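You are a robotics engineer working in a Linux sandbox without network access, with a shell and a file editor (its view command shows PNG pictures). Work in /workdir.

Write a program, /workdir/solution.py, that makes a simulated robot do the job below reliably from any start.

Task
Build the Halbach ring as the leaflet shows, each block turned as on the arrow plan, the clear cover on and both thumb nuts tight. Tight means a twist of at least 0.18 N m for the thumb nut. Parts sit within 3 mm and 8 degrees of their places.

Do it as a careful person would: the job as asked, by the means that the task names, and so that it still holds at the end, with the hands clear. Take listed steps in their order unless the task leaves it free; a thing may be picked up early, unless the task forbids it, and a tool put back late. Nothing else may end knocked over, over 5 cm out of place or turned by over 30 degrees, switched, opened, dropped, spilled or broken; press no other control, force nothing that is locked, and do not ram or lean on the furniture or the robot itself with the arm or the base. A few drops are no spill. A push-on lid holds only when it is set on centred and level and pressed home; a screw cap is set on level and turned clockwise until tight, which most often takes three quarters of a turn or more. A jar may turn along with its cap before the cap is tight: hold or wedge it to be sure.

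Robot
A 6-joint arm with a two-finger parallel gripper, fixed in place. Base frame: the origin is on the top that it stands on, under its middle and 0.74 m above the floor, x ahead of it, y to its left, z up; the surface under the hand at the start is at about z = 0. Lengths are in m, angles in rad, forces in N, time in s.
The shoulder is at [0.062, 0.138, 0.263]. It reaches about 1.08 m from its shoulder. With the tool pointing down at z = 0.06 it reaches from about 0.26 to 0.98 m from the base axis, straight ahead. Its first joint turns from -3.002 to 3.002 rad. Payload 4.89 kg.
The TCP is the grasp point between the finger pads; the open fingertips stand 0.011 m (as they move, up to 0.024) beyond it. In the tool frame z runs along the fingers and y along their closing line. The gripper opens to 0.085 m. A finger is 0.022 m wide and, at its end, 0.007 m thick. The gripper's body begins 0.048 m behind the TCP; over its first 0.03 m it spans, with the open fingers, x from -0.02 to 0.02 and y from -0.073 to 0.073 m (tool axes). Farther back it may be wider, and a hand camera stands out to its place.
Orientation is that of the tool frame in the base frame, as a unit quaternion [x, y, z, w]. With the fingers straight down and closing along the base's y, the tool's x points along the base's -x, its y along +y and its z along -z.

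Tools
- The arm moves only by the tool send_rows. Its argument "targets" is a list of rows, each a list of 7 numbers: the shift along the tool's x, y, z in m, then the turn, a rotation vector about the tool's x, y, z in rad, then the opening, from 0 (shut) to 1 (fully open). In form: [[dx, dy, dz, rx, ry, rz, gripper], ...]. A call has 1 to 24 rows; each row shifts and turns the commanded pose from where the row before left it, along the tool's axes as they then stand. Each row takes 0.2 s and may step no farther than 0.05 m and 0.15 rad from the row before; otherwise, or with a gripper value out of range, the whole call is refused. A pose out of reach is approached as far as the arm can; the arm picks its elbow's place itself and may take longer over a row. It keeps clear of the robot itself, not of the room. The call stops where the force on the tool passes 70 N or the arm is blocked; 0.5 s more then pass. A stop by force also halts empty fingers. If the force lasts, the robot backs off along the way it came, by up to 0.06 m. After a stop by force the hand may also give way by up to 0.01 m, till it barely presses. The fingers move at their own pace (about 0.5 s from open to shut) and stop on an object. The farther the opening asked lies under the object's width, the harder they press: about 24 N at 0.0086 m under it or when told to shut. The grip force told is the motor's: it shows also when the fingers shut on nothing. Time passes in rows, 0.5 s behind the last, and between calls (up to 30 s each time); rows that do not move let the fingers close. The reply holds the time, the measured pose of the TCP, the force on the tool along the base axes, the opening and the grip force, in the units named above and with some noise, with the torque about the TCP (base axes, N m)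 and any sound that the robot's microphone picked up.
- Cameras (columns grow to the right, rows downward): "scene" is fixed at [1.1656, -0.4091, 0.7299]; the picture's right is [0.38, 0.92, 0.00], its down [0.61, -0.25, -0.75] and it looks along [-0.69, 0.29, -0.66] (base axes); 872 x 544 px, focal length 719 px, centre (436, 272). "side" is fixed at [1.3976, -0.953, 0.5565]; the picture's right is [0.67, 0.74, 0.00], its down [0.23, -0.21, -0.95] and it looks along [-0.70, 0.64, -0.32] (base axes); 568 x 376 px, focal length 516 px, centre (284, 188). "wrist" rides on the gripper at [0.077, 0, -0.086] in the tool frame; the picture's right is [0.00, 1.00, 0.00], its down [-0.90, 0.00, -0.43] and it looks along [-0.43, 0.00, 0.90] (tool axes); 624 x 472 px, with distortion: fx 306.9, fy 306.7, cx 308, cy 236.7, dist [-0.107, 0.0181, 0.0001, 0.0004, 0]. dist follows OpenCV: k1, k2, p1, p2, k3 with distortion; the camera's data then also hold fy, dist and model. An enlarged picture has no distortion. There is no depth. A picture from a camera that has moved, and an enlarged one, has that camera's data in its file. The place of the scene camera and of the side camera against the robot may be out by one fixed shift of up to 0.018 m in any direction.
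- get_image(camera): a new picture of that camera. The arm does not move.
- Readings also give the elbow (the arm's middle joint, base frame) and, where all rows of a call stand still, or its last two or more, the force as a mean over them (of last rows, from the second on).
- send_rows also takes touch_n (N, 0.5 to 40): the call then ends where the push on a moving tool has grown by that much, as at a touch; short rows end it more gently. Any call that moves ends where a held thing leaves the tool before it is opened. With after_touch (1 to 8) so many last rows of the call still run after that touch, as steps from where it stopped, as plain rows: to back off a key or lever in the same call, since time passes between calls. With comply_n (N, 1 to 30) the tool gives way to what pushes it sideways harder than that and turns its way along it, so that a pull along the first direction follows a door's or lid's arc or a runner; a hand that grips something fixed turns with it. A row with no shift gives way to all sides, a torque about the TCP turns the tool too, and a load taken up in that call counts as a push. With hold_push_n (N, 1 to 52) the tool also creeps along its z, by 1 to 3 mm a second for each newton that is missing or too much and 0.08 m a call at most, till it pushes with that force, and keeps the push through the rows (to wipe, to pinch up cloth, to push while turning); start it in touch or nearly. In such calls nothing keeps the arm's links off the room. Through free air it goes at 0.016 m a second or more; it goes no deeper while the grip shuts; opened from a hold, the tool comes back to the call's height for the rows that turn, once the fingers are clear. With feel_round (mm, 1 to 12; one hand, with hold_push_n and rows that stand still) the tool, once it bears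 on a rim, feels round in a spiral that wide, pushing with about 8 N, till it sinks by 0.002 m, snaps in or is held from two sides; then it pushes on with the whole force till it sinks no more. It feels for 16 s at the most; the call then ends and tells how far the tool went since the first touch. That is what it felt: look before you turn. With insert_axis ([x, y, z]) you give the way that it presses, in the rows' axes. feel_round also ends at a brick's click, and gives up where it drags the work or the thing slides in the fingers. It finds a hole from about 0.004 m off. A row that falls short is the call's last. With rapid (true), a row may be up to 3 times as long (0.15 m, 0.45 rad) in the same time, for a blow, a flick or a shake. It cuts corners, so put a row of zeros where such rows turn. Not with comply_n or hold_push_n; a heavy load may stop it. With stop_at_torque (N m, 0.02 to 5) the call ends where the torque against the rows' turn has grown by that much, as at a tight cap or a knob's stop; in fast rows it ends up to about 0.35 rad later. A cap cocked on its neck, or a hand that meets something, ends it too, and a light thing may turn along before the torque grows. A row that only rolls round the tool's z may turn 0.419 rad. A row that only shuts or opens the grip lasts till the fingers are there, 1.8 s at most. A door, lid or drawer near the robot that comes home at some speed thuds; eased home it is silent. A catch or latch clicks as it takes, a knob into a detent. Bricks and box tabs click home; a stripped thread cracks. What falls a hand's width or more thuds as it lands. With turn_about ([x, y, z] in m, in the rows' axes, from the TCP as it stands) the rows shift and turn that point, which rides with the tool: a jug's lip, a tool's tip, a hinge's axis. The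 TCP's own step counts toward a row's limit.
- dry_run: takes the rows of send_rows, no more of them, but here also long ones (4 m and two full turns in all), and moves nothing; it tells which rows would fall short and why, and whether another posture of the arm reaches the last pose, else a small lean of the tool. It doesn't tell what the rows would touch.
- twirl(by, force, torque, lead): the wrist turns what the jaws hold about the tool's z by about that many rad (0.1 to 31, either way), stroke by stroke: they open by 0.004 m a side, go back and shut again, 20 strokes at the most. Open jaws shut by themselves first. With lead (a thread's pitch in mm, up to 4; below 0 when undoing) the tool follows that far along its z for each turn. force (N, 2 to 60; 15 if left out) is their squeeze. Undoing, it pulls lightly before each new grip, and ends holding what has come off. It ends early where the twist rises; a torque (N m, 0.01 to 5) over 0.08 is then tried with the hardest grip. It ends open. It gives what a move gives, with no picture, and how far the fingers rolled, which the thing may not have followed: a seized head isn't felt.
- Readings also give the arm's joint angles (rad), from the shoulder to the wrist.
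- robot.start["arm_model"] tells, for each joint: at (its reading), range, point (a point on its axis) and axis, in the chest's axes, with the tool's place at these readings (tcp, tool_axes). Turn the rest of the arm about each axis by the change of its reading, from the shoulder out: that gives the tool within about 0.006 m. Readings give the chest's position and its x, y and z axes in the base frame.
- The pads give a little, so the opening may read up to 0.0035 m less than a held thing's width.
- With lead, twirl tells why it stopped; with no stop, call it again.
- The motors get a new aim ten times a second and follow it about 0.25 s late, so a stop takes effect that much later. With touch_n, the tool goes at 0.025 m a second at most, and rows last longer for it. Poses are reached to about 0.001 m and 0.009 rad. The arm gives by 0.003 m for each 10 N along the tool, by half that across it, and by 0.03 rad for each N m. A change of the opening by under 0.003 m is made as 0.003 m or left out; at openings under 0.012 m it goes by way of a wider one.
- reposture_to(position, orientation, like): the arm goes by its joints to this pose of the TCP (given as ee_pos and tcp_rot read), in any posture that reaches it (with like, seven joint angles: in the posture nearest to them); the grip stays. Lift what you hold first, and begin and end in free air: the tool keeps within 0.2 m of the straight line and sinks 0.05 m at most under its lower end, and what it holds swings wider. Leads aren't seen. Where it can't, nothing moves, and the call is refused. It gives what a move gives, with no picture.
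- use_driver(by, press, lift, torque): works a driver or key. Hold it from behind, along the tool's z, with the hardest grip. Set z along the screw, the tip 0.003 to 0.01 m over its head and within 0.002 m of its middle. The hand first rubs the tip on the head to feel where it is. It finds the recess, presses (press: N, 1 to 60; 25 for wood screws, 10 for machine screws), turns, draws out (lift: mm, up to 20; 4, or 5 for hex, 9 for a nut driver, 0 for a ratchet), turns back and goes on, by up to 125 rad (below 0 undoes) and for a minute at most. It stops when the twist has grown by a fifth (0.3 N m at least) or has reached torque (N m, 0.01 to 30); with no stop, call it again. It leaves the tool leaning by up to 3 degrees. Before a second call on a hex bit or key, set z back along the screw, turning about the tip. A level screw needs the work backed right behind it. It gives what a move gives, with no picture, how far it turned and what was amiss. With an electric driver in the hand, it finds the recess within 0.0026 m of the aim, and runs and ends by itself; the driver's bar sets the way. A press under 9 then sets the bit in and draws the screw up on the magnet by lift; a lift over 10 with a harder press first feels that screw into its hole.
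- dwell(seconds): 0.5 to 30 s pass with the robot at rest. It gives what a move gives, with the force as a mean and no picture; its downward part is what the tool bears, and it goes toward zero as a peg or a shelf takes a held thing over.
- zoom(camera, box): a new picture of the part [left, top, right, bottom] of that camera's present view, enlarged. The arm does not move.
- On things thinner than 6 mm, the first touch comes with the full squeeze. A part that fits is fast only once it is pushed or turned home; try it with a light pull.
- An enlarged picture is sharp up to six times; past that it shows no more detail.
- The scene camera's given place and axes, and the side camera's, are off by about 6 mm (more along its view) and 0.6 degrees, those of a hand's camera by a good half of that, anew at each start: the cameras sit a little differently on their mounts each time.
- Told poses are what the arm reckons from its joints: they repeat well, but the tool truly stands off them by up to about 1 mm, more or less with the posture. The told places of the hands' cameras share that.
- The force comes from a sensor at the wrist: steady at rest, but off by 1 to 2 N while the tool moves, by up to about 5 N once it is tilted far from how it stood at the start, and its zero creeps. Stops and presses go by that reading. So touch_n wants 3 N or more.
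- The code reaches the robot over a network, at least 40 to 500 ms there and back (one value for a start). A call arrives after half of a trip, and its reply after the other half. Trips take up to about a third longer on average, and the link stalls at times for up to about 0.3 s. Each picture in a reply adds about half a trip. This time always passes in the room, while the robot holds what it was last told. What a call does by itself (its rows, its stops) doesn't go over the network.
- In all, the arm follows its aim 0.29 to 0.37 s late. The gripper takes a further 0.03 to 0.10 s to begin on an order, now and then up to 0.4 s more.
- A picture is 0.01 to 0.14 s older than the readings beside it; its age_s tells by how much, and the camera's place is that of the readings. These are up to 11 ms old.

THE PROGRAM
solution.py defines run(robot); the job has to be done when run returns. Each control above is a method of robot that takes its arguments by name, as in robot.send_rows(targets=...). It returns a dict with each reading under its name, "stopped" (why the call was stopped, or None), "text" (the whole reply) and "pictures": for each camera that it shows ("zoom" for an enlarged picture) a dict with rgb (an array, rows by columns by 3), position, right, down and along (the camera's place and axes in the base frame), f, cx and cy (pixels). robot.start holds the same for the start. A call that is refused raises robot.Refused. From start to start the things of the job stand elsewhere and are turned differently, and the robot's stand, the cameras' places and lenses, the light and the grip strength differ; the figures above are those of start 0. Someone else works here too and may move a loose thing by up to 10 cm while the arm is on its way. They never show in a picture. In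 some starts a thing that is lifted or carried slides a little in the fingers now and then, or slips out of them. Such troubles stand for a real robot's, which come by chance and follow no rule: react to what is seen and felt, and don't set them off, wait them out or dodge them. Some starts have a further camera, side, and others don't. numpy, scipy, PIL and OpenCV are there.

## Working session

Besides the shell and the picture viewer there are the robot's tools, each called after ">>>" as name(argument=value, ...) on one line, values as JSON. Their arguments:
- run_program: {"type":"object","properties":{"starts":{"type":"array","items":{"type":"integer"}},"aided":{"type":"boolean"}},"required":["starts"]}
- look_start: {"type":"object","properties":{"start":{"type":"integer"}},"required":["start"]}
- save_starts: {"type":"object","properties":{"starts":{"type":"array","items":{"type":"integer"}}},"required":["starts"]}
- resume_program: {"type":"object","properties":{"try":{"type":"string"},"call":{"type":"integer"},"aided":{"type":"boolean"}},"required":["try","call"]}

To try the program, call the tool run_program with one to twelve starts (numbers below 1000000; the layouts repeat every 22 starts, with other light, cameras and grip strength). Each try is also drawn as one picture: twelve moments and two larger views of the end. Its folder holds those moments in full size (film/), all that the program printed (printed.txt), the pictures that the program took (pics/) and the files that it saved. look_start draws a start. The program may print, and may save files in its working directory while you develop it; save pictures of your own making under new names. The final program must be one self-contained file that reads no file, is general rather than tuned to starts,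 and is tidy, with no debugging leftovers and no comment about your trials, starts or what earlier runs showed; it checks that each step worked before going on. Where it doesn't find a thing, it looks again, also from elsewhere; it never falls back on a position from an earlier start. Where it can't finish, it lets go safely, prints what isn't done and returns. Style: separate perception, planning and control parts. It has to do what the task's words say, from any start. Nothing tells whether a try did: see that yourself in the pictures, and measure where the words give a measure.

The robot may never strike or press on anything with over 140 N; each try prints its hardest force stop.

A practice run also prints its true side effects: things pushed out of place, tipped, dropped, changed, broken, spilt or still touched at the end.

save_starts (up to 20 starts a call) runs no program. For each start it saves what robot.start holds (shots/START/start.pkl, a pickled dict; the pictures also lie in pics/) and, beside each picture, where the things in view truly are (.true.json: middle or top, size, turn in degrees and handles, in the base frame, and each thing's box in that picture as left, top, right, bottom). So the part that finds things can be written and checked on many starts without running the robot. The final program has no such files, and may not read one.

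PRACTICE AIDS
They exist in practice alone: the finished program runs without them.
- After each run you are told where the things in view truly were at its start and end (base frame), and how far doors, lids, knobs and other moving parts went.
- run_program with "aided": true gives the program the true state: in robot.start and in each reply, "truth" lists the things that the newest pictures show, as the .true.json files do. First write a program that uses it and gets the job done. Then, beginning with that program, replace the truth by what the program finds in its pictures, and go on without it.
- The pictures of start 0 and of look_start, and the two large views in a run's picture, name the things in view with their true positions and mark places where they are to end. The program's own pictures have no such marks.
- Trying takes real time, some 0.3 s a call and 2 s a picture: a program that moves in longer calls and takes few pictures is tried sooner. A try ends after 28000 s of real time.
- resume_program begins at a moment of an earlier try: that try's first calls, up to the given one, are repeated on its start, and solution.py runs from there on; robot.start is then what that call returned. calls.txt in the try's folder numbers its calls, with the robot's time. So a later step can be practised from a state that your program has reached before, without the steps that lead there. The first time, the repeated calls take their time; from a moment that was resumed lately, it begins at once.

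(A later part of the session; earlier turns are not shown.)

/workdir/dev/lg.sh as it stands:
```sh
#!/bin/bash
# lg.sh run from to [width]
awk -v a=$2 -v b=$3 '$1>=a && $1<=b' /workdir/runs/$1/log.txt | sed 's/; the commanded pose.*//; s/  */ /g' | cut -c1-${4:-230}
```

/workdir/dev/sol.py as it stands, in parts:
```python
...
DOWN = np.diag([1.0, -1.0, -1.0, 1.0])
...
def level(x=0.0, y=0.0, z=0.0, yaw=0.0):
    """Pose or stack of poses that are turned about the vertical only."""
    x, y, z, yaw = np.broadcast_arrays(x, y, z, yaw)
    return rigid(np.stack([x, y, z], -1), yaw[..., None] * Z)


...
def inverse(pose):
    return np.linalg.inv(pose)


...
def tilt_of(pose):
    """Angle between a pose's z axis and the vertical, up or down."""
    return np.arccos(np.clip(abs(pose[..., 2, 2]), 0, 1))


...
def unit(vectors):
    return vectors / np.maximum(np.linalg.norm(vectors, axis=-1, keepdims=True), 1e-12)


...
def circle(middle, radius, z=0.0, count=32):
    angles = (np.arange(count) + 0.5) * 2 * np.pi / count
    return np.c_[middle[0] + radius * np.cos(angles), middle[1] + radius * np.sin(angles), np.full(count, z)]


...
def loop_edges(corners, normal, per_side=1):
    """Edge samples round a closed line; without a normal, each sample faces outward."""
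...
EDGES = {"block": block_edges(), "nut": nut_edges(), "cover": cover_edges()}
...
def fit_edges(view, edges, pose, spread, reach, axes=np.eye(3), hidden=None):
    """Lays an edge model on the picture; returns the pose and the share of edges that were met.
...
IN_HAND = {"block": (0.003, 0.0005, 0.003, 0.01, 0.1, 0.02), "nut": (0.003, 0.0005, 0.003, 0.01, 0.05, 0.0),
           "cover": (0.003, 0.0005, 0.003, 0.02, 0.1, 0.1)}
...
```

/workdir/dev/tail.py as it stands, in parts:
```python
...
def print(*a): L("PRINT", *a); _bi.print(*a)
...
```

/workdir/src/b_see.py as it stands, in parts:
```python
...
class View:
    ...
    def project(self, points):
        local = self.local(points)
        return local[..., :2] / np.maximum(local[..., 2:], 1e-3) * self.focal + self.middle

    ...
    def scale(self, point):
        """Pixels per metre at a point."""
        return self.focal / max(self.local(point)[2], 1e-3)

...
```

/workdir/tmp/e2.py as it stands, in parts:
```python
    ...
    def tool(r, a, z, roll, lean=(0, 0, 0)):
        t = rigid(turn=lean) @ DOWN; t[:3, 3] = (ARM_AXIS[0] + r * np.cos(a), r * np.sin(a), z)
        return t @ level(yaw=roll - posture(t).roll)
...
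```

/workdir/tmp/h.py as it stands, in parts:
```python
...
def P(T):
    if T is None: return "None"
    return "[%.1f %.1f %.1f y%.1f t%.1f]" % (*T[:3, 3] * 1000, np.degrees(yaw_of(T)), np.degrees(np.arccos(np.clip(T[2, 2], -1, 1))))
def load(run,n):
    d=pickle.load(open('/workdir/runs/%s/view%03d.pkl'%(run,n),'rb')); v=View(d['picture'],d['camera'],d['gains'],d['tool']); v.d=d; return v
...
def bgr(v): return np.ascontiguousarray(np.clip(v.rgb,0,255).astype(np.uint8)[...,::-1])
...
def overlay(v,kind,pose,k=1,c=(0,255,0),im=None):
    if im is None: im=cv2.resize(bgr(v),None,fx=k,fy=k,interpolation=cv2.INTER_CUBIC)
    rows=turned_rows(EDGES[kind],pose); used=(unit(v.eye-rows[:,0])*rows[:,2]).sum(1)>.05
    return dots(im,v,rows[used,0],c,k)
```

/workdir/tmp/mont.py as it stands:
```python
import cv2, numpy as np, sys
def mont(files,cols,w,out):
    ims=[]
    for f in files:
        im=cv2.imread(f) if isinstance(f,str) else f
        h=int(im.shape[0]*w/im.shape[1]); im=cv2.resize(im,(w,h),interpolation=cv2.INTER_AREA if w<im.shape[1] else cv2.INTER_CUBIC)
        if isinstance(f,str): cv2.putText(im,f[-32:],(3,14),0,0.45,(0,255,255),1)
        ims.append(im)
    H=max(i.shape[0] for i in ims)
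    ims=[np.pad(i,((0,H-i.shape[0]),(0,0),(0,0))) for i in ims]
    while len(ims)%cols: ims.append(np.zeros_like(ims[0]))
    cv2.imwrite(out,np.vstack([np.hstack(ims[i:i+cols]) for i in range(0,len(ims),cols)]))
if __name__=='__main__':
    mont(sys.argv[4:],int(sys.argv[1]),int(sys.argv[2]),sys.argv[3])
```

```bash
cd /workdir; dev/lg.sh 019_start2 223 293 150 | grep -v "base fit\|track_base\|zoom$\|dry every\|reaches\| map \|choose_grasp" 
```

```text
223 351 25 measure_loose nut[86.3 -600.2 8.0 y0.0 t0.0] -> (nut[86.7 -599.9 8.0 y-0.0 t0.0] 0.6196)
225 354 25 send_rows 2 [ 86.5 -600. 54.9] q7 -2.53 F [-0.6, 0.4, 0.0] Tz 0.0 gap 0.0396 0.0 
226 356 25 send_rows 7 {'touch_n': 4.0} [ 86.5 -600.1 27.6] q7 -2.53 F [0.2, 0.5, 0.0] Tz 0.0 gap 0.0396 0.0 
227 357 25 send_rows 1 [ 86.6 -600.1 27.8] q7 -2.53 F [-0.4, 0.4, 0.9] Tz 0.0 gap 0.0256 34.0 
229 360 25 send_rows 10 [ 279.3 -410.2 108.2] q7 -2.55 F [-0.3, 0.8, -0.7] Tz 0.0 gap 0.0256 34.2 
231 360 25 measure_held nut[-0.0 0.0 19.3 y-135.0 t180.0] -> ([0.3 -0.1 17.9 y-135.0 t179.1] 0.5638)
231 360 25 > lower_onto [279.7 -410.6 59.0 y22.7 t0.0]
232 362 25 send_rows 1 [ 279.2 -410.1 107.6] q7 -2.56 F [-1.0, 1.0, -0.3] Tz -0.01 gap 0.0256 33.2 
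233 363 25 send_rows 1 [ 279.5 -410.3 88.4] q7 -2.56 F [0.1, 0.7, -0.5] Tz 0.0 gap 0.0256 33.2 
234 365 25 send_rows 4 {'touch_n': 4.0} [ 279.1 -410.9 78.5] q7 -2.56 F [0.2, 0.2, 1.3] Tz 0.0 gap 0.0256 33.5 stopped in row 4: the force on the tool
234 365 25 lower_onto -> True
234 365 25 > start_thread 
235 371 25 send_rows 24 {'hold_push_n': 4, 'stop_at_torque': 0.12} [ 280. -410.4 78.6] q7 0.81 F [2.0, 2.8, 3.3] Tz 0.01 gap 0.0256 33.8 
236 375 25 send_rows 15 {'hold_push_n': 4, 'stop_at_torque': 0.12} [ 279.9 -410.9 78.6] q7 2.91 F [-1.1, 0.2, 3.4] Tz 0.02 gap 0.0256 33.8 
237 376 25 send_rows 2 {'touch_n': 4.0} [ 279.8 -410.9 82.7] q7 2.91 F [0.3, 0.1, -0.9] Tz -0.02 gap 0.0256 33.2 
237 376 25 start_thread -> False
238 377 25 send_rows 1 [ 280. -410.5 112.9] q7 2.91 F [-0.4, 0.0, -0.2] Tz -0.04 gap 0.0256 33.9 
239 383 25 send_rows 24 [ 279.6 -410.7 107.7] q7 -0.43 F [-0.6, 0.3, -0.4] Tz -0.01 gap 0.0256 34.0 
240 387 25 send_rows 15 [ 279.7 -410.6 105.4] q7 -2.56 F [-0.6, -0.2, 0.0] Tz -0.01 gap 0.0256 33.9 
242 387 25 measure_held nut[0.3 -0.1 17.9 y-135.0 t179.1] -> ([-1.3 -0.1 23.8 y-135.0 t177.7] 0.6413)
242 387 25 > lower_onto [279.9 -410.6 59.0 y22.7 t0.0]
243 389 25 send_rows 1 [ 279.5 -411.5 105.2] q7 -2.54 F [-0.1, 0.5, -1.0] Tz 0.0 gap 0.0256 33.9 
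244 390 25 send_rows 1 [ 279.3 -411. 92.5] q7 -2.54 F [-0.8, -0.1, -0.9] Tz 0.0 gap 0.0256 34.1 
245 391 25 send_rows 4 {'touch_n': 4.0} [ 279.4 -410.9 84.3] q7 -2.54 F [-0.7, 1.5, -0.9] Tz -0.02 gap 0.0256 33.9 stopped in row 4: the force on the 
245 391 25 lower_onto -> True
245 391 25 > start_thread 
246 398 25 send_rows 24 {'hold_push_n': 4, 'stop_at_torque': 0.12} [ 280.7 -410.1 78.6] q7 0.80 F [-1.0, 0.7, 3.7] Tz 0.0 gap 0.0256 33.8 
247 402 25 send_rows 15 {'hold_push_n': 4, 'stop_at_torque': 0.12} [ 280.1 -411.1 78.5] q7 2.91 F [-1.7, 0.5, 3.1] Tz 0.02 gap 0.0256 33.8 
248 403 25 send_rows 2 {'touch_n': 4.0} [ 280.1 -411. 81.5] q7 2.91 F [-1.8, 1.5, -1.8] Tz 0.0 gap 0.0256 33.7 
248 403 25 start_thread -> False
249 404 25 send_rows 1 [ 280.2 -411.1 112.4] q7 2.91 F [-0.8, 1.0, -0.3] Tz -0.02 gap 0.0256 34.1 
250 410 25 send_rows 24 [ 279.9 -411.2 111.9] q7 -0.43 F [-0.5, 0.5, -0.1] Tz -0.01 gap 0.0256 33.8 
251 414 25 send_rows 15 [ 279.7 -411.3 112.6] q7 -2.55 F [-0.6, 0.7, -0.2] Tz -0.01 gap 0.0256 34.2 
253 414 26 measure_held nut[-1.3 -0.1 23.8 y-135.0 t177.7] -> ([-2.2 -0.1 24.7 y-134.9 t174.3] 0.7174)
253 414 26 > lower_onto [279.6 -410.5 59.0 y22.7 t0.0]
254 415 26 send_rows 1 [ 280.4 -410.5 112.1] q7 -2.53 F [-0.4, 1.2, -0.8] Tz 0.02 gap 0.0256 34.5 
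255 416 26 send_rows 1 [ 280. -409.9 94.1] q7 -2.53 F [0.1, 1.2, -0.6] Tz 0.02 gap 0.0256 33.4 
256 418 26 send_rows 4 {'touch_n': 4.0} [ 280.1 -409.3 84.3] q7 -2.53 F [-0.7, 1.3, -1.7] Tz 0.01 gap 0.0256 33.8 stopped in row 4: the force on the t
256 418 26 lower_onto -> True
256 418 26 > start_thread 
257 424 26 send_rows 24 {'hold_push_n': 4, 'stop_at_torque': 0.12} [ 279.3 -411.3 78.5] q7 0.77 F [0.7, 0.8, 2.3] Tz -0.03 gap 0.0256 34.0 
258 428 26 send_rows 15 {'hold_push_n': 4, 'stop_at_torque': 0.12} [ 279.1 -410.2 78.5] q7 2.89 F [-2.1, 5.1, 3.6] Tz 0.04 gap 0.0256 33.6 
259 430 26 send_rows 2 {'touch_n': 4.0} [ 279.2 -410. 81.9] q7 2.89 F [-0.6, 1.5, -0.8] Tz 0.0 gap 0.0256 33.9 
259 430 26 start_thread -> False
260 431 26 send_rows 1 [ 279.1 -409.7 112.4] q7 2.89 F [-0.4, 1.3, -0.7] Tz -0.02 gap 0.0256 33.3 
260 431 26 PRINT Setback: the nut did not go into its seat.
260 431 26 > recover 
260 431 26 > set_down (([0.0 0.0 8.0 y0.0 t0.0] 0) ([0.0 0.0 8.0 y0.0 t180.0] 0) ([0.0 0.0 13.0 y0.0 t90.0] 1))
261 433 26 send_rows 5 [ 279. -310.3 92.3] q7 2.85 F [-1.1, 1.8, 0.0] Tz 0.0 gap 0.0256 34.2 
262 433 26 measure_held nut[-2.2 -0.1 24.7 y-134.9 t174.3] -> ([-2.1 -0.1 24.4 y-134.8 t172.8] 0.7065)
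263 435 26 send_rows 2 [ 278.1 -309.3 44.4] q7 2.85 F [-0.7, 1.3, -0.3] Tz 0.0 gap 0.0256 33.7 
264 436 26 send_rows 4 {'touch_n': 3.0} [ 278.9 -310.5 28.3] q7 2.85 F [-0.4, 0.8, -0.3] Tz 0.02 gap 0.0256 33.8 
265 438 26 send_rows 1 [ 278.9 -310.4 28.2] q7 2.85 F [-0.5, 0.6, 0.0] Tz 0.02 gap 0.0356 0.0 
266 439 26 send_rows 2 [ 273.8 -301.8 102.5] q7 2.84 F [-0.7, 1.3, -0.1] Tz 0.0 gap 0.0356 0.1 
267 439 26 measure_loose nut[280.6 -312.9 8.0 y0.0 t0.0] -> (nut[280.5 -312.6 8.0 y0.0 t0.0] 0.809)
267 439 26 set_down -> nut[280.5 -312.6 8.0 y0.0 t0.0]
268 442 26 send_rows 7 [ 301. -431.8 239.8] q7 2.59 F [-0.7, 0.5, -0.2] Tz -0.04 gap 0.0851 0.1 
269 442 26 > fit nut
270 445 26 send_rows 8 [ 280.4 -312.7 102.4] q7 1.82 F [-0.4, 0.8, -0.7] Tz -0.02 gap 0.0403 0.1 
271 445 27 measure_loose nut[282.4 -312.0 8.0 y0.0 t0.0] -> (nut[281.8 -311.7 8.0 y-0.0 t0.0] 0.6957)
272 447 27 send_rows 2 [ 282.3 -311.7 54.8] q7 1.83 F [-0.5, 0.7, 0.3] Tz 0.0 gap 0.0403 0.1 
273 449 27 send_rows 7 {'touch_n': 4.0} [ 281.8 -311.8 27.5] q7 1.83 F [-0.9, 0.3, 0.0] Tz 0.0 gap 0.0403 0.0 
274 450 27 send_rows 1 [ 281.7 -311.6 27.7] q7 1.83 F [-0.6, 1.3, -0.4] Tz -0.02 gap 0.0259 33.0 
275 456 27 send_rows 24 [ 280.7 -377.9 106.3] q7 -1.12 F [-1.3, 1.2, -0.6] Tz -0.01 gap 0.0259 32.8 
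276 459 27 send_rows 10 [ 280.1 -410.2 107.5] q7 -2.55 F [-0.7, 1.1, -0.5] Tz -0.01 gap 0.0259 33.1 
278 459 27 measure_held nut[-0.0 0.0 19.3 y-0.0 t180.0] -> ([-3.3 -0.1 24.7 y0.0 t175.6] 0.6848)
278 459 27 > lower_onto [280.6 -410.1 59.0 y-112.3 t0.0]
279 461 27 send_rows 1 [ 280. -410.9 108.2] q7 -2.54 F [-1.1, 0.3, -0.6] Tz 0.02 gap 0.0259 32.9 
280 462 27 send_rows 1 [ 279.9 -411.3 95.1] q7 -2.54 F [-0.4, 0.5, -1.2] Tz 0.01 gap 0.0259 33.0 
281 464 27 send_rows 4 {'touch_n': 4.0} [ 279.8 -410.6 84.5] q7 -2.53 F [-0.7, 1.3, -1.4] Tz 0.01 gap 0.0259 32.5 stopped in row 4: the force on the t
281 464 27 lower_onto -> True
281 464 27 > start_thread 
282 470 27 send_rows 24 {'hold_push_n': 4, 'stop_at_torque': 0.12} [ 280.1 -410.1 78.7] q7 0.79 F [-0.7, -1.8, 4.9] Tz 0.02 gap 0.0259 33.1 
283 473 27 send_rows 15 {'hold_push_n': 4, 'stop_at_torque': 0.12} [ 280.1 -411.4 78.5] q7 2.90 F [-2.5, 3.5, 3.8] Tz 0.01 gap 0.0259 33.7 
284 475 27 send_rows 2 {'touch_n': 4.0} [ 280.3 -411.5 81.2] q7 2.90 F [-1.8, 3.8, -1.1] Tz -0.01 gap 0.0259 33.0 
284 475 27 start_thread -> False
285 476 27 send_rows 1 [ 280.6 -412. 112.5] q7 2.90 F [-1.3, 1.6, -0.9] Tz 0.0 gap 0.0259 32.8 
286 481 27 send_rows 24 [ 281. -411.7 112. ] q7 -0.44 F [-1.2, 0.5, -1.3] Tz 0.02 gap 0.0259 33.1 
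287 485 27 send_rows 15 [ 280.9 -411.4 112.7] q7 -2.53 F [-0.5, 1.0, -0.9] Tz 0.02 gap 0.0259 32.6 
289 485 27 measure_held nut[-3.3 -0.1 24.7 y0.0 t175.6] -> ([-2.9 -0.1 24.2 y-0.0 t173.3] 0.7174)
289 485 27 PRINT Setback: the nut has slid too far in the fingers.
289 485 27 > recover 
289 485 27 > set_down (([0.0 0.0 8.0 y0.0 t0.0] 0) ([0.0 0.0 8.0 y0.0 t180.0] 0) ([0.0 0.0 13.0 y0.0 t90.0] 1))
290 488 27 send_rows 5 [ 280.7 -310.1 91. ] q7 -2.58 F [-1.4, 1.4, -0.3] Tz 0.06 gap 0.0259 33.0 
291 488 28 measure_held nut[-2.9 -0.1 24.2 y-0.0 t173.3] -> ([-2.9 -0.1 24.2 y-0.0 t174.9] 0.6848)
292 490 28 send_rows 1 [ 281.3 -311.2 43.1] q7 -2.59 F [-0.7, 0.5, -0.8] Tz 0.03 gap 0.0259 33.2 
293 492 28 send_rows 4 {'touch_n': 3.0} [ 280.6 -312. 27.8] q7 -2.59 F [-0.8, 0.6, 0.1] Tz 0.02 gap 0.0259 33.5 stopped in row 4: the force on the too
```

```bash
cd /workdir; cat > tmp/a.py <<'E'
from h import *
ims=[]
for run,n in (('019_start2',231),('019_start2',242),('019_start2',278),('018_start2',254)):
    v=load(run,n); im=bgr(v); ims.append(cv2.resize(im,(624,471)))
row=[]
for run,n,c in (('019_start2',213,(.1142,-.6585,.016)),('019_start2',223,(.0867,-.5999,.016)),('019_start2',267,(.2805,-.3126,.016)),('019_start2',271,(.2818,-.3117,.016))):
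    v=load(run,n); p=v.project(np.array(c)).astype(int); s=int(v.scale(np.array(c))*.025)
    row.append(cv2.resize(bgr(v)[max(p[1]-s,0):p[1]+s,max(p[0]-s,0):p[0]+s],(312,312),interpolation=cv2.INTER_CUBIC))
cv2.imwrite('tmp/o.png',np.vstack([np.hstack(ims[:2]),np.hstack(ims[2:]),np.hstack(row)]))
E
python3 tmp/a.py
```

```text
(no output)
```

View /workdir/tmp/o.png

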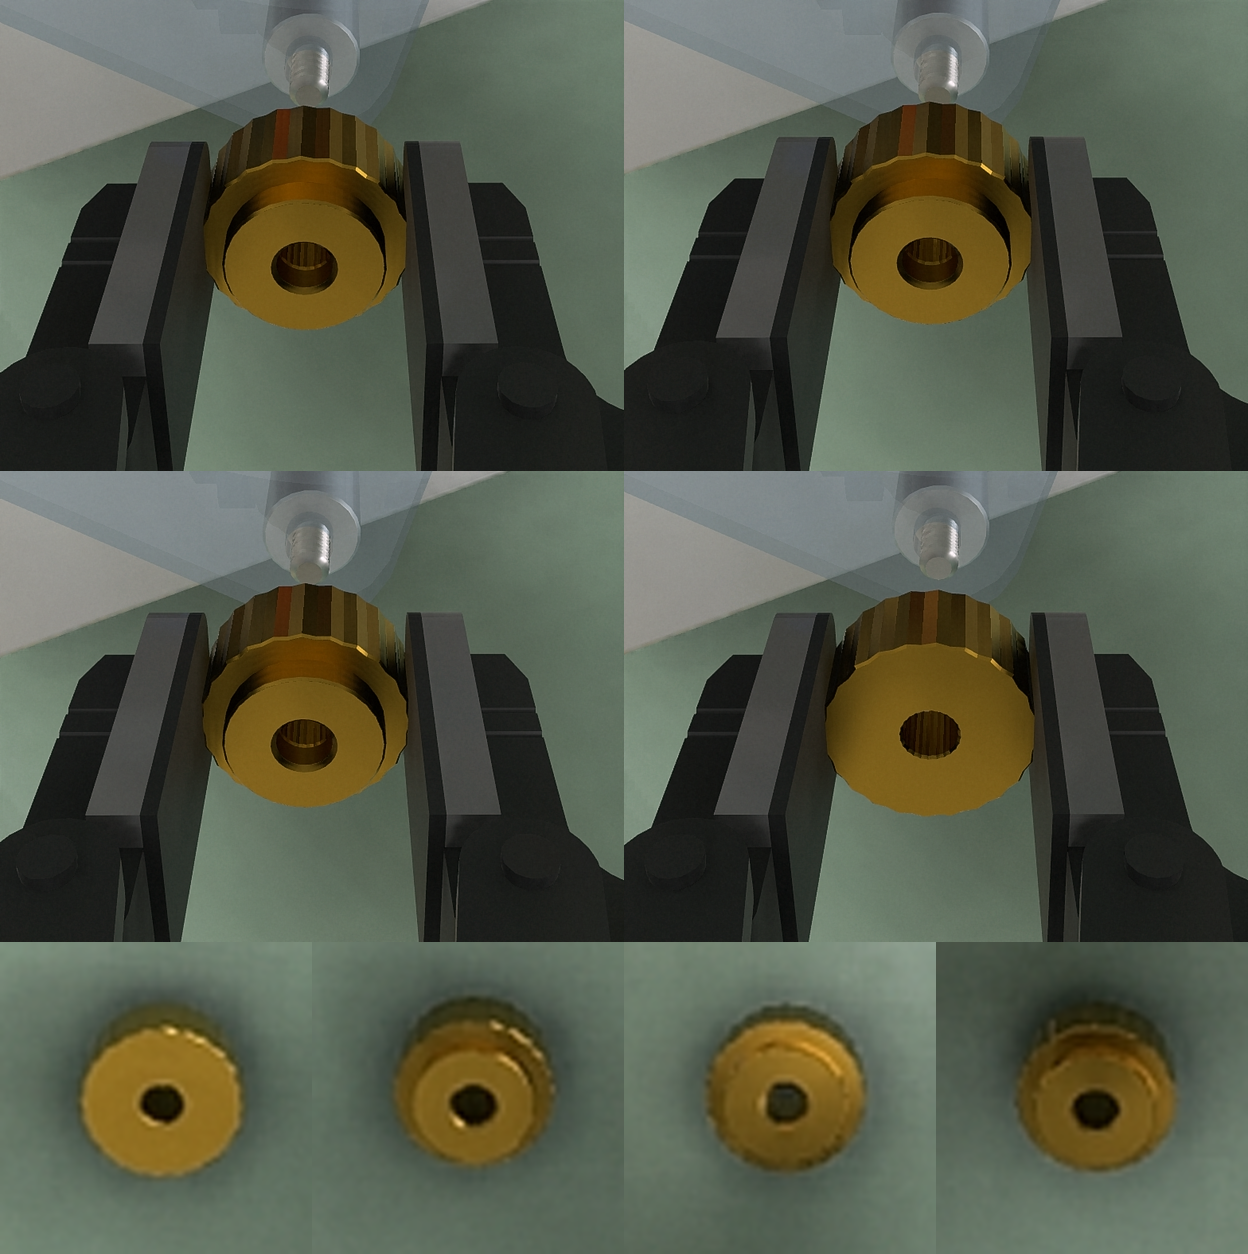

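```bash
cd /workdir; n=$(grep "PRINT Setback" runs/019_start8/log.txt | awk '{print $1}'); dev/lg.sh 019_start8 $((n-42)) $((n+1)) 165 | grep -v "track_base\|zoom$\|dry every\|reaches\| map \|choose_grasp" 
```

```text
177 282 24 measure_held nut[-7.0 0.0 18.9 y102.9 t149.1] -> ([-8.1 0.1 17.4 y102.8 t148.3] 0.9167)
178 284 24 send_rows 2 [ 271.7 -280.7 39.4] q7 -0.16 F [-0.7, 0.0, 0.2] Tz -0.03 gap 0.0259 36.8 
179 285 24 send_rows 5 {'touch_n': 3.0} [ 271.6 -280.6 28.7] q7 -0.16 F [-0.2, -0.1, 1.2] Tz -0.01 gap 0.0259 37.6 stopped in row 5: the force on the tool changed by
180 287 24 send_rows 1 [ 271.5 -280.5 28.6] q7 -0.17 F [-1.0, 0.2, 0.3] Tz -0.04 gap 0.0355 0.1 
181 288 24 send_rows 2 [ 290.8 -315.3 92.4] q7 -0.15 F [-0.8, -0.1, 0.2] Tz -0.05 gap 0.0355 0.0 
182 288 24 measure_loose nut[270.4 -279.6 8.0 y15.0 t0.0] -> (nut[270.1 -278.8 8.0 y15.0 t0.0] 0.7969)
182 288 24 set_down -> nut[270.1 -278.8 8.0 y15.0 t0.0]
183 291 24 send_rows 9 [ 269.9 -279.4 102.5] q7 -0.41 F [-0.1, 0.0, 0.3] Tz -0.01 gap 0.0403 0.1 
184 291 24 measure_loose nut[270.8 -279.1 8.0 y0.0 t0.0] -> (nut[270.3 -278.5 8.0 y-0.0 t0.0] 0.6196)
185 293 24 send_rows 2 [ 270.2 -278.6 55.6] q7 -0.54 F [0.3, -0.3, 0.3] Tz 0.01 gap 0.0403 0.0 
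186 296 24 send_rows 8 {'touch_n': 4.0} [ 270.4 -278.6 27.6] q7 -0.54 F [0.0, 0.0, 0.6] Tz 0.0 gap 0.0403 0.1 
187 297 24 send_rows 1 [ 270.5 -278.7 27.7] q7 -0.54 F [-0.1, -1.0, 1.4] Tz -0.01 gap 0.0256 39.9 
188 302 24 send_rows 22 [ 443.9 -161.3 108.6] q7 -2.55 F [-0.3, -0.5, -0.3] Tz -0.01 gap 0.0256 39.5 
189 302 24 base fit [537.7 -172.5 0.2 y172.0 t0.0] 0.62
190 302 24 measure_held nut[0.0 -0.0 19.3 y135.0 t180.0] -> ([0.2 0.1 18.8 y135.0 t179.7] 0.7447)
190 302 24 > lower_onto [444.6 -159.4 59.0 y149.5 t0.0]
191 304 24 send_rows 1 [ 444.3 -159.2 108.3] q7 -2.54 F [0.0, -0.4, -0.2] Tz -0.02 gap 0.0256 39.4 
192 305 24 send_rows 1 [ 444.9 -159.7 88.8] q7 -2.54 F [-0.3, -0.3, 0.2] Tz -0.01 gap 0.0256 39.4 
193 306 24 send_rows 4 {'touch_n': 4.0} [ 444.4 -159.5 84.7] q7 -2.54 F [0.4, -0.2, 0.9] Tz 0.0 gap 0.0256 39.4 stopped in row 3: the force on the tool changed by as
194 312 24 send_rows 5 {'hold_push_n': 8, 'feel_round': 3} [ 444.3 -159.6 84.5] q7 -2.54 F [0.9, -0.4, 0.4] Tz 0.01 gap 0.0256 39.4 stopped in row 5: it sank and bea
194 312 24 lower_onto -> False
195 312 24 send_rows 1 [ 443.8 -159.2 115.1] q7 -2.54 F [-0.2, -0.2, -0.2] Tz -0.02 gap 0.0256 39.9 
196 314 25 send_rows 1 [ 443.9 -159.2 107.5] q7 -2.54 F [-0.4, -0.4, 0.0] Tz -0.01 gap 0.0256 39.6 
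197 314 25 base fit [534.9 -171.0 -0.1 y172.3 t0.0] 0.42
197 314 25 > locate_base 
198 316 25 send_rows 3 [ 536.9 -170.2 169.5] q7 -2.57 F [-0.1, -0.2, -0.3] Tz -0.01 gap 0.0256 39.9 
199 316 25 base fit [537.4 -172.1 -0.1 y172.0 t0.0] 0.36
199 316 25 find_base -> (0.7595 [535.9 -172.6 0.0 y172.1 t0.0])
199 316 25 base fit [533.0 -172.2 -0.0 y171.8 t0.0] 0.68
199 316 25 locate_base -> 
200 318 25 send_rows 3 [ 439.5 -158.6 107.5] q7 -2.55 F [0.2, -0.2, -0.2] Tz 0.0 gap 0.0256 38.9 
201 318 25 base fit [533.4 -171.7 0.2 y171.8 t0.0] 0.57
202 318 25 measure_held nut[0.2 0.1 18.8 y135.0 t179.7] -> ([0.8 -0.1 18.0 y135.0 t179.3] 0.734)
202 318 25 > lower_onto [440.4 -158.3 59.0 y149.3 t0.0]
203 319 25 send_rows 1 [ 440.3 -157.8 107.5] q7 -2.54 F [0.0, -0.3, 0.2] Tz -0.01 gap 0.0256 40.3 
204 320 25 send_rows 1 [ 439.9 -157.3 87.4] q7 -2.54 F [-0.1, -0.3, 0.0] Tz 0.0 gap 0.0256 39.7 
205 322 25 send_rows 4 {'touch_n': 4.0} [ 439.3 -157.7 85. ] q7 -2.55 F [-0.5, 0.1, 1.2] Tz 0.0 gap 0.0256 39.2 stopped in row 3: the force on the tool changed by as
206 326 25 send_rows 5 {'hold_push_n': 8, 'feel_round': 3} [ 439.3 -157.7 84.8] q7 -2.55 F [0.6, 0.3, 1.0] Tz 0.01 gap 0.0256 40.2 stopped in row 5: it sank and bear
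206 326 25 lower_onto -> False
207 327 25 send_rows 1 [ 439.4 -157.6 115.3] q7 -2.55 F [-0.4, -0.2, -0.3] Tz -0.01 gap 0.0256 39.8 
208 328 25 send_rows 1 [ 439.3 -157.4 106.8] q7 -2.55 F [-0.3, -0.2, 0.2] Tz 0.01 gap 0.0256 40.1 
209 328 25 base fit [535.5 -170.4 0.0 y171.1 t0.0] 0.28
209 328 25 > locate_base 
210 330 25 send_rows 3 [ 532.7 -169.6 170.3] q7 -2.58 F [-0.2, -0.2, -0.2] Tz -0.01 gap 0.0256 40.0 
211 330 25 base fit [530.6 -170.7 -0.1 y172.0 t0.0] 0.43
211 330 25 find_base -> (0.7663 [527.0 -171.6 0.0 y173.1 t0.0])
211 330 25 base fit [526.0 -170.6 0.1 y171.8 t0.0] 0.66
211 330 25 locate_base -> 
212 332 25 send_rows 3 [ 432.7 -156.6 107. ] q7 -2.57 F [-0.1, 0.0, -0.3] Tz 0.01 gap 0.0256 39.5 
213 332 25 base fit [526.6 -170.5 0.2 y171.8 t0.0] 0.61
214 332 25 measure_held nut[0.8 -0.1 18.0 y135.0 t179.3] -> ([0.9 -0.0 18.7 y135.0 t178.7] 0.8085)
214 332 25 > lower_onto [433.6 -157.0 59.0 y149.3 t0.0]
215 334 25 send_rows 1 [ 433. -156.6 106.9] q7 -2.56 F [-0.4, -0.2, -0.1] Tz 0.01 gap 0.0256 39.6 
216 335 25 send_rows 1 [ 432.8 -155.3 88.3] q7 -2.56 F [-0.2, -0.1, -0.1] Tz 0.01 gap 0.0256 39.8 
217 337 25 send_rows 4 {'touch_n': 4.0} [ 432.3 -156.1 85.4] q7 -2.56 F [-0.3, 0.0, 1.2] Tz -0.03 gap 0.0256 39.7 stopped in row 3: the force on the tool changed by 
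218 342 25 send_rows 5 {'hold_push_n': 8, 'feel_round': 3} [ 432.3 -156.1 85.2] q7 -2.56 F [0.7, 0.0, 1.3] Tz -0.01 gap 0.0256 39.7 stopped in row 5: it sank and bea
218 342 25 lower_onto -> False
219 343 25 send_rows 1 [ 431.8 -155.4 115.7] q7 -2.56 F [-0.1, -0.2, -0.6] Tz -0.02 gap 0.0259 39.3 
219 343 25 PRINT Setback: the nut did not go into its seat.
219 343 25 > recover 
219 343 25 > set_down (([0.0 0.0 8.0 y0.0 t0.0] 0) ([0.0 0.0 8.0 y0.0 t180.0] 0) ([0.0 0.0 13.0 y0.0 t90.0] 1))
220 345 26 send_rows 5 [ 332.1 -205.9 86.8] q7 -2.64 F [-0.3, -0.5, 0.2] Tz 0.01 gap 0.0259 40.2 
```

```bash
cd /workdir; cat > tmp/a.py <<'E'
from h import *
import sol
def edges(rc,zc,bc):
    R=.0126
    def ring(r,z,n,radial,axial):
        e=loop_edges(circle((0,0),r,z,n),None); e[:,2]=unit(radial*e[:,2]+axial*Z); return e
    hull=(zc+.008,-(R-rc))
    return np.concatenate([ring(R,.008,40,0,1),ring(R,.008,40,1,0),ring(.0036,.008,20,0,1),ring(R,zc,40,1,0),ring(R,zc,40,*hull),ring(rc,-.008,40,*hull),ring(rc,-.008,40,0,-1),ring(bc,-.008,20,0,-1)])
vs=[load('019_start2',n) for n in (231,242,253,278,289)]
res=[]
for rc in (.0095,.00975,.010,.01025):
  for zc in (-.0045,-.004,-.0035,-.003):
    for bc in (.0038,.004):
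        sol.EDGES['nut']=edges(rc,zc,bc); o=[]
        for v in vs:
            p=level(0,0,.0193)
            p,s=fit_edges(v,sol.EDGES['nut'],v.tool@p,IN_HAND['nut'],.002,v.tool[:3,:3]); p=inverse(v.tool)@p; o.append((s,*p[:3,3]*1000,np.degrees(tilt_of(p))))
        res.append((np.mean(o,0)[0],rc,zc,bc,np.mean(o,0)))
for r in sorted(res,key=lambda r:-r[0])[:8]: print(r)
_,rc,zc,bc,_=max(res,key=lambda r:r[0]); sol.EDGES['nut']=edges(rc,zc,bc)
v=vs[0]; p,s=fit_edges(v,sol.EDGES['nut'],v.tool@level(0,0,.0193),IN_HAND['nut'],.002,v.tool[:3,:3]); a=overlay(v,'nut',p,2)[100:800,300:950]
v=load('018_start2',254); p,s=fit_edges(v,sol.EDGES['nut'],v.tool@level(0,0,.0193)@DOWN,IN_HAND['nut'],.002,v.tool[:3,:3]); b=overlay(v,'nut',p,2)[100:800,300:950]; print(P(inverse(v.tool)@p),s)
cv2.imwrite('tmp/o.png',np.hstack([a,b]))
E
python3 tmp/a.py
```

```text
(np.float64(0.911022311022311), 0.0095, -0.004, 0.004, array([ 0.911, -0.927, -0.105, 19.215,  1.558]))
(np.float64(0.9029729729729729), 0.0095, -0.003, 0.004, array([ 0.903, -1.125, -0.106, 19.451,  1.496]))
(np.float64(0.8991891891891891), 0.01, -0.004, 0.004, array([ 0.899, -1.731, -0.122, 20.625,  1.485]))
(np.float64(0.8803783783783784), 0.01, -0.004, 0.0038, array([ 0.88 , -1.811, -0.129, 20.763,  1.487]))
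(np.float64(0.8685789473684211), 0.0095, -0.0035, 0.004, array([ 0.869, -0.944, -0.076, 19.22 ,  1.418]))
(np.float64(0.8636830021077989), 0.0095, -0.0045, 0.004, array([ 0.864, -0.98 , -0.078, 19.33 ,  1.378]))
(np.float64(0.8579970381340244), 0.00975, -0.003, 0.004, array([ 0.858, -1.299, -0.103, 19.857,  1.76 ]))
(np.float64(0.8518480464682998), 0.00975, -0.0045, 0.0038, array([ 0.852, -1.005, -0.092, 19.572,  1.327]))
[-0.1 0.0 19.4 y0.0 t178.8] 0.7956989247311828
```

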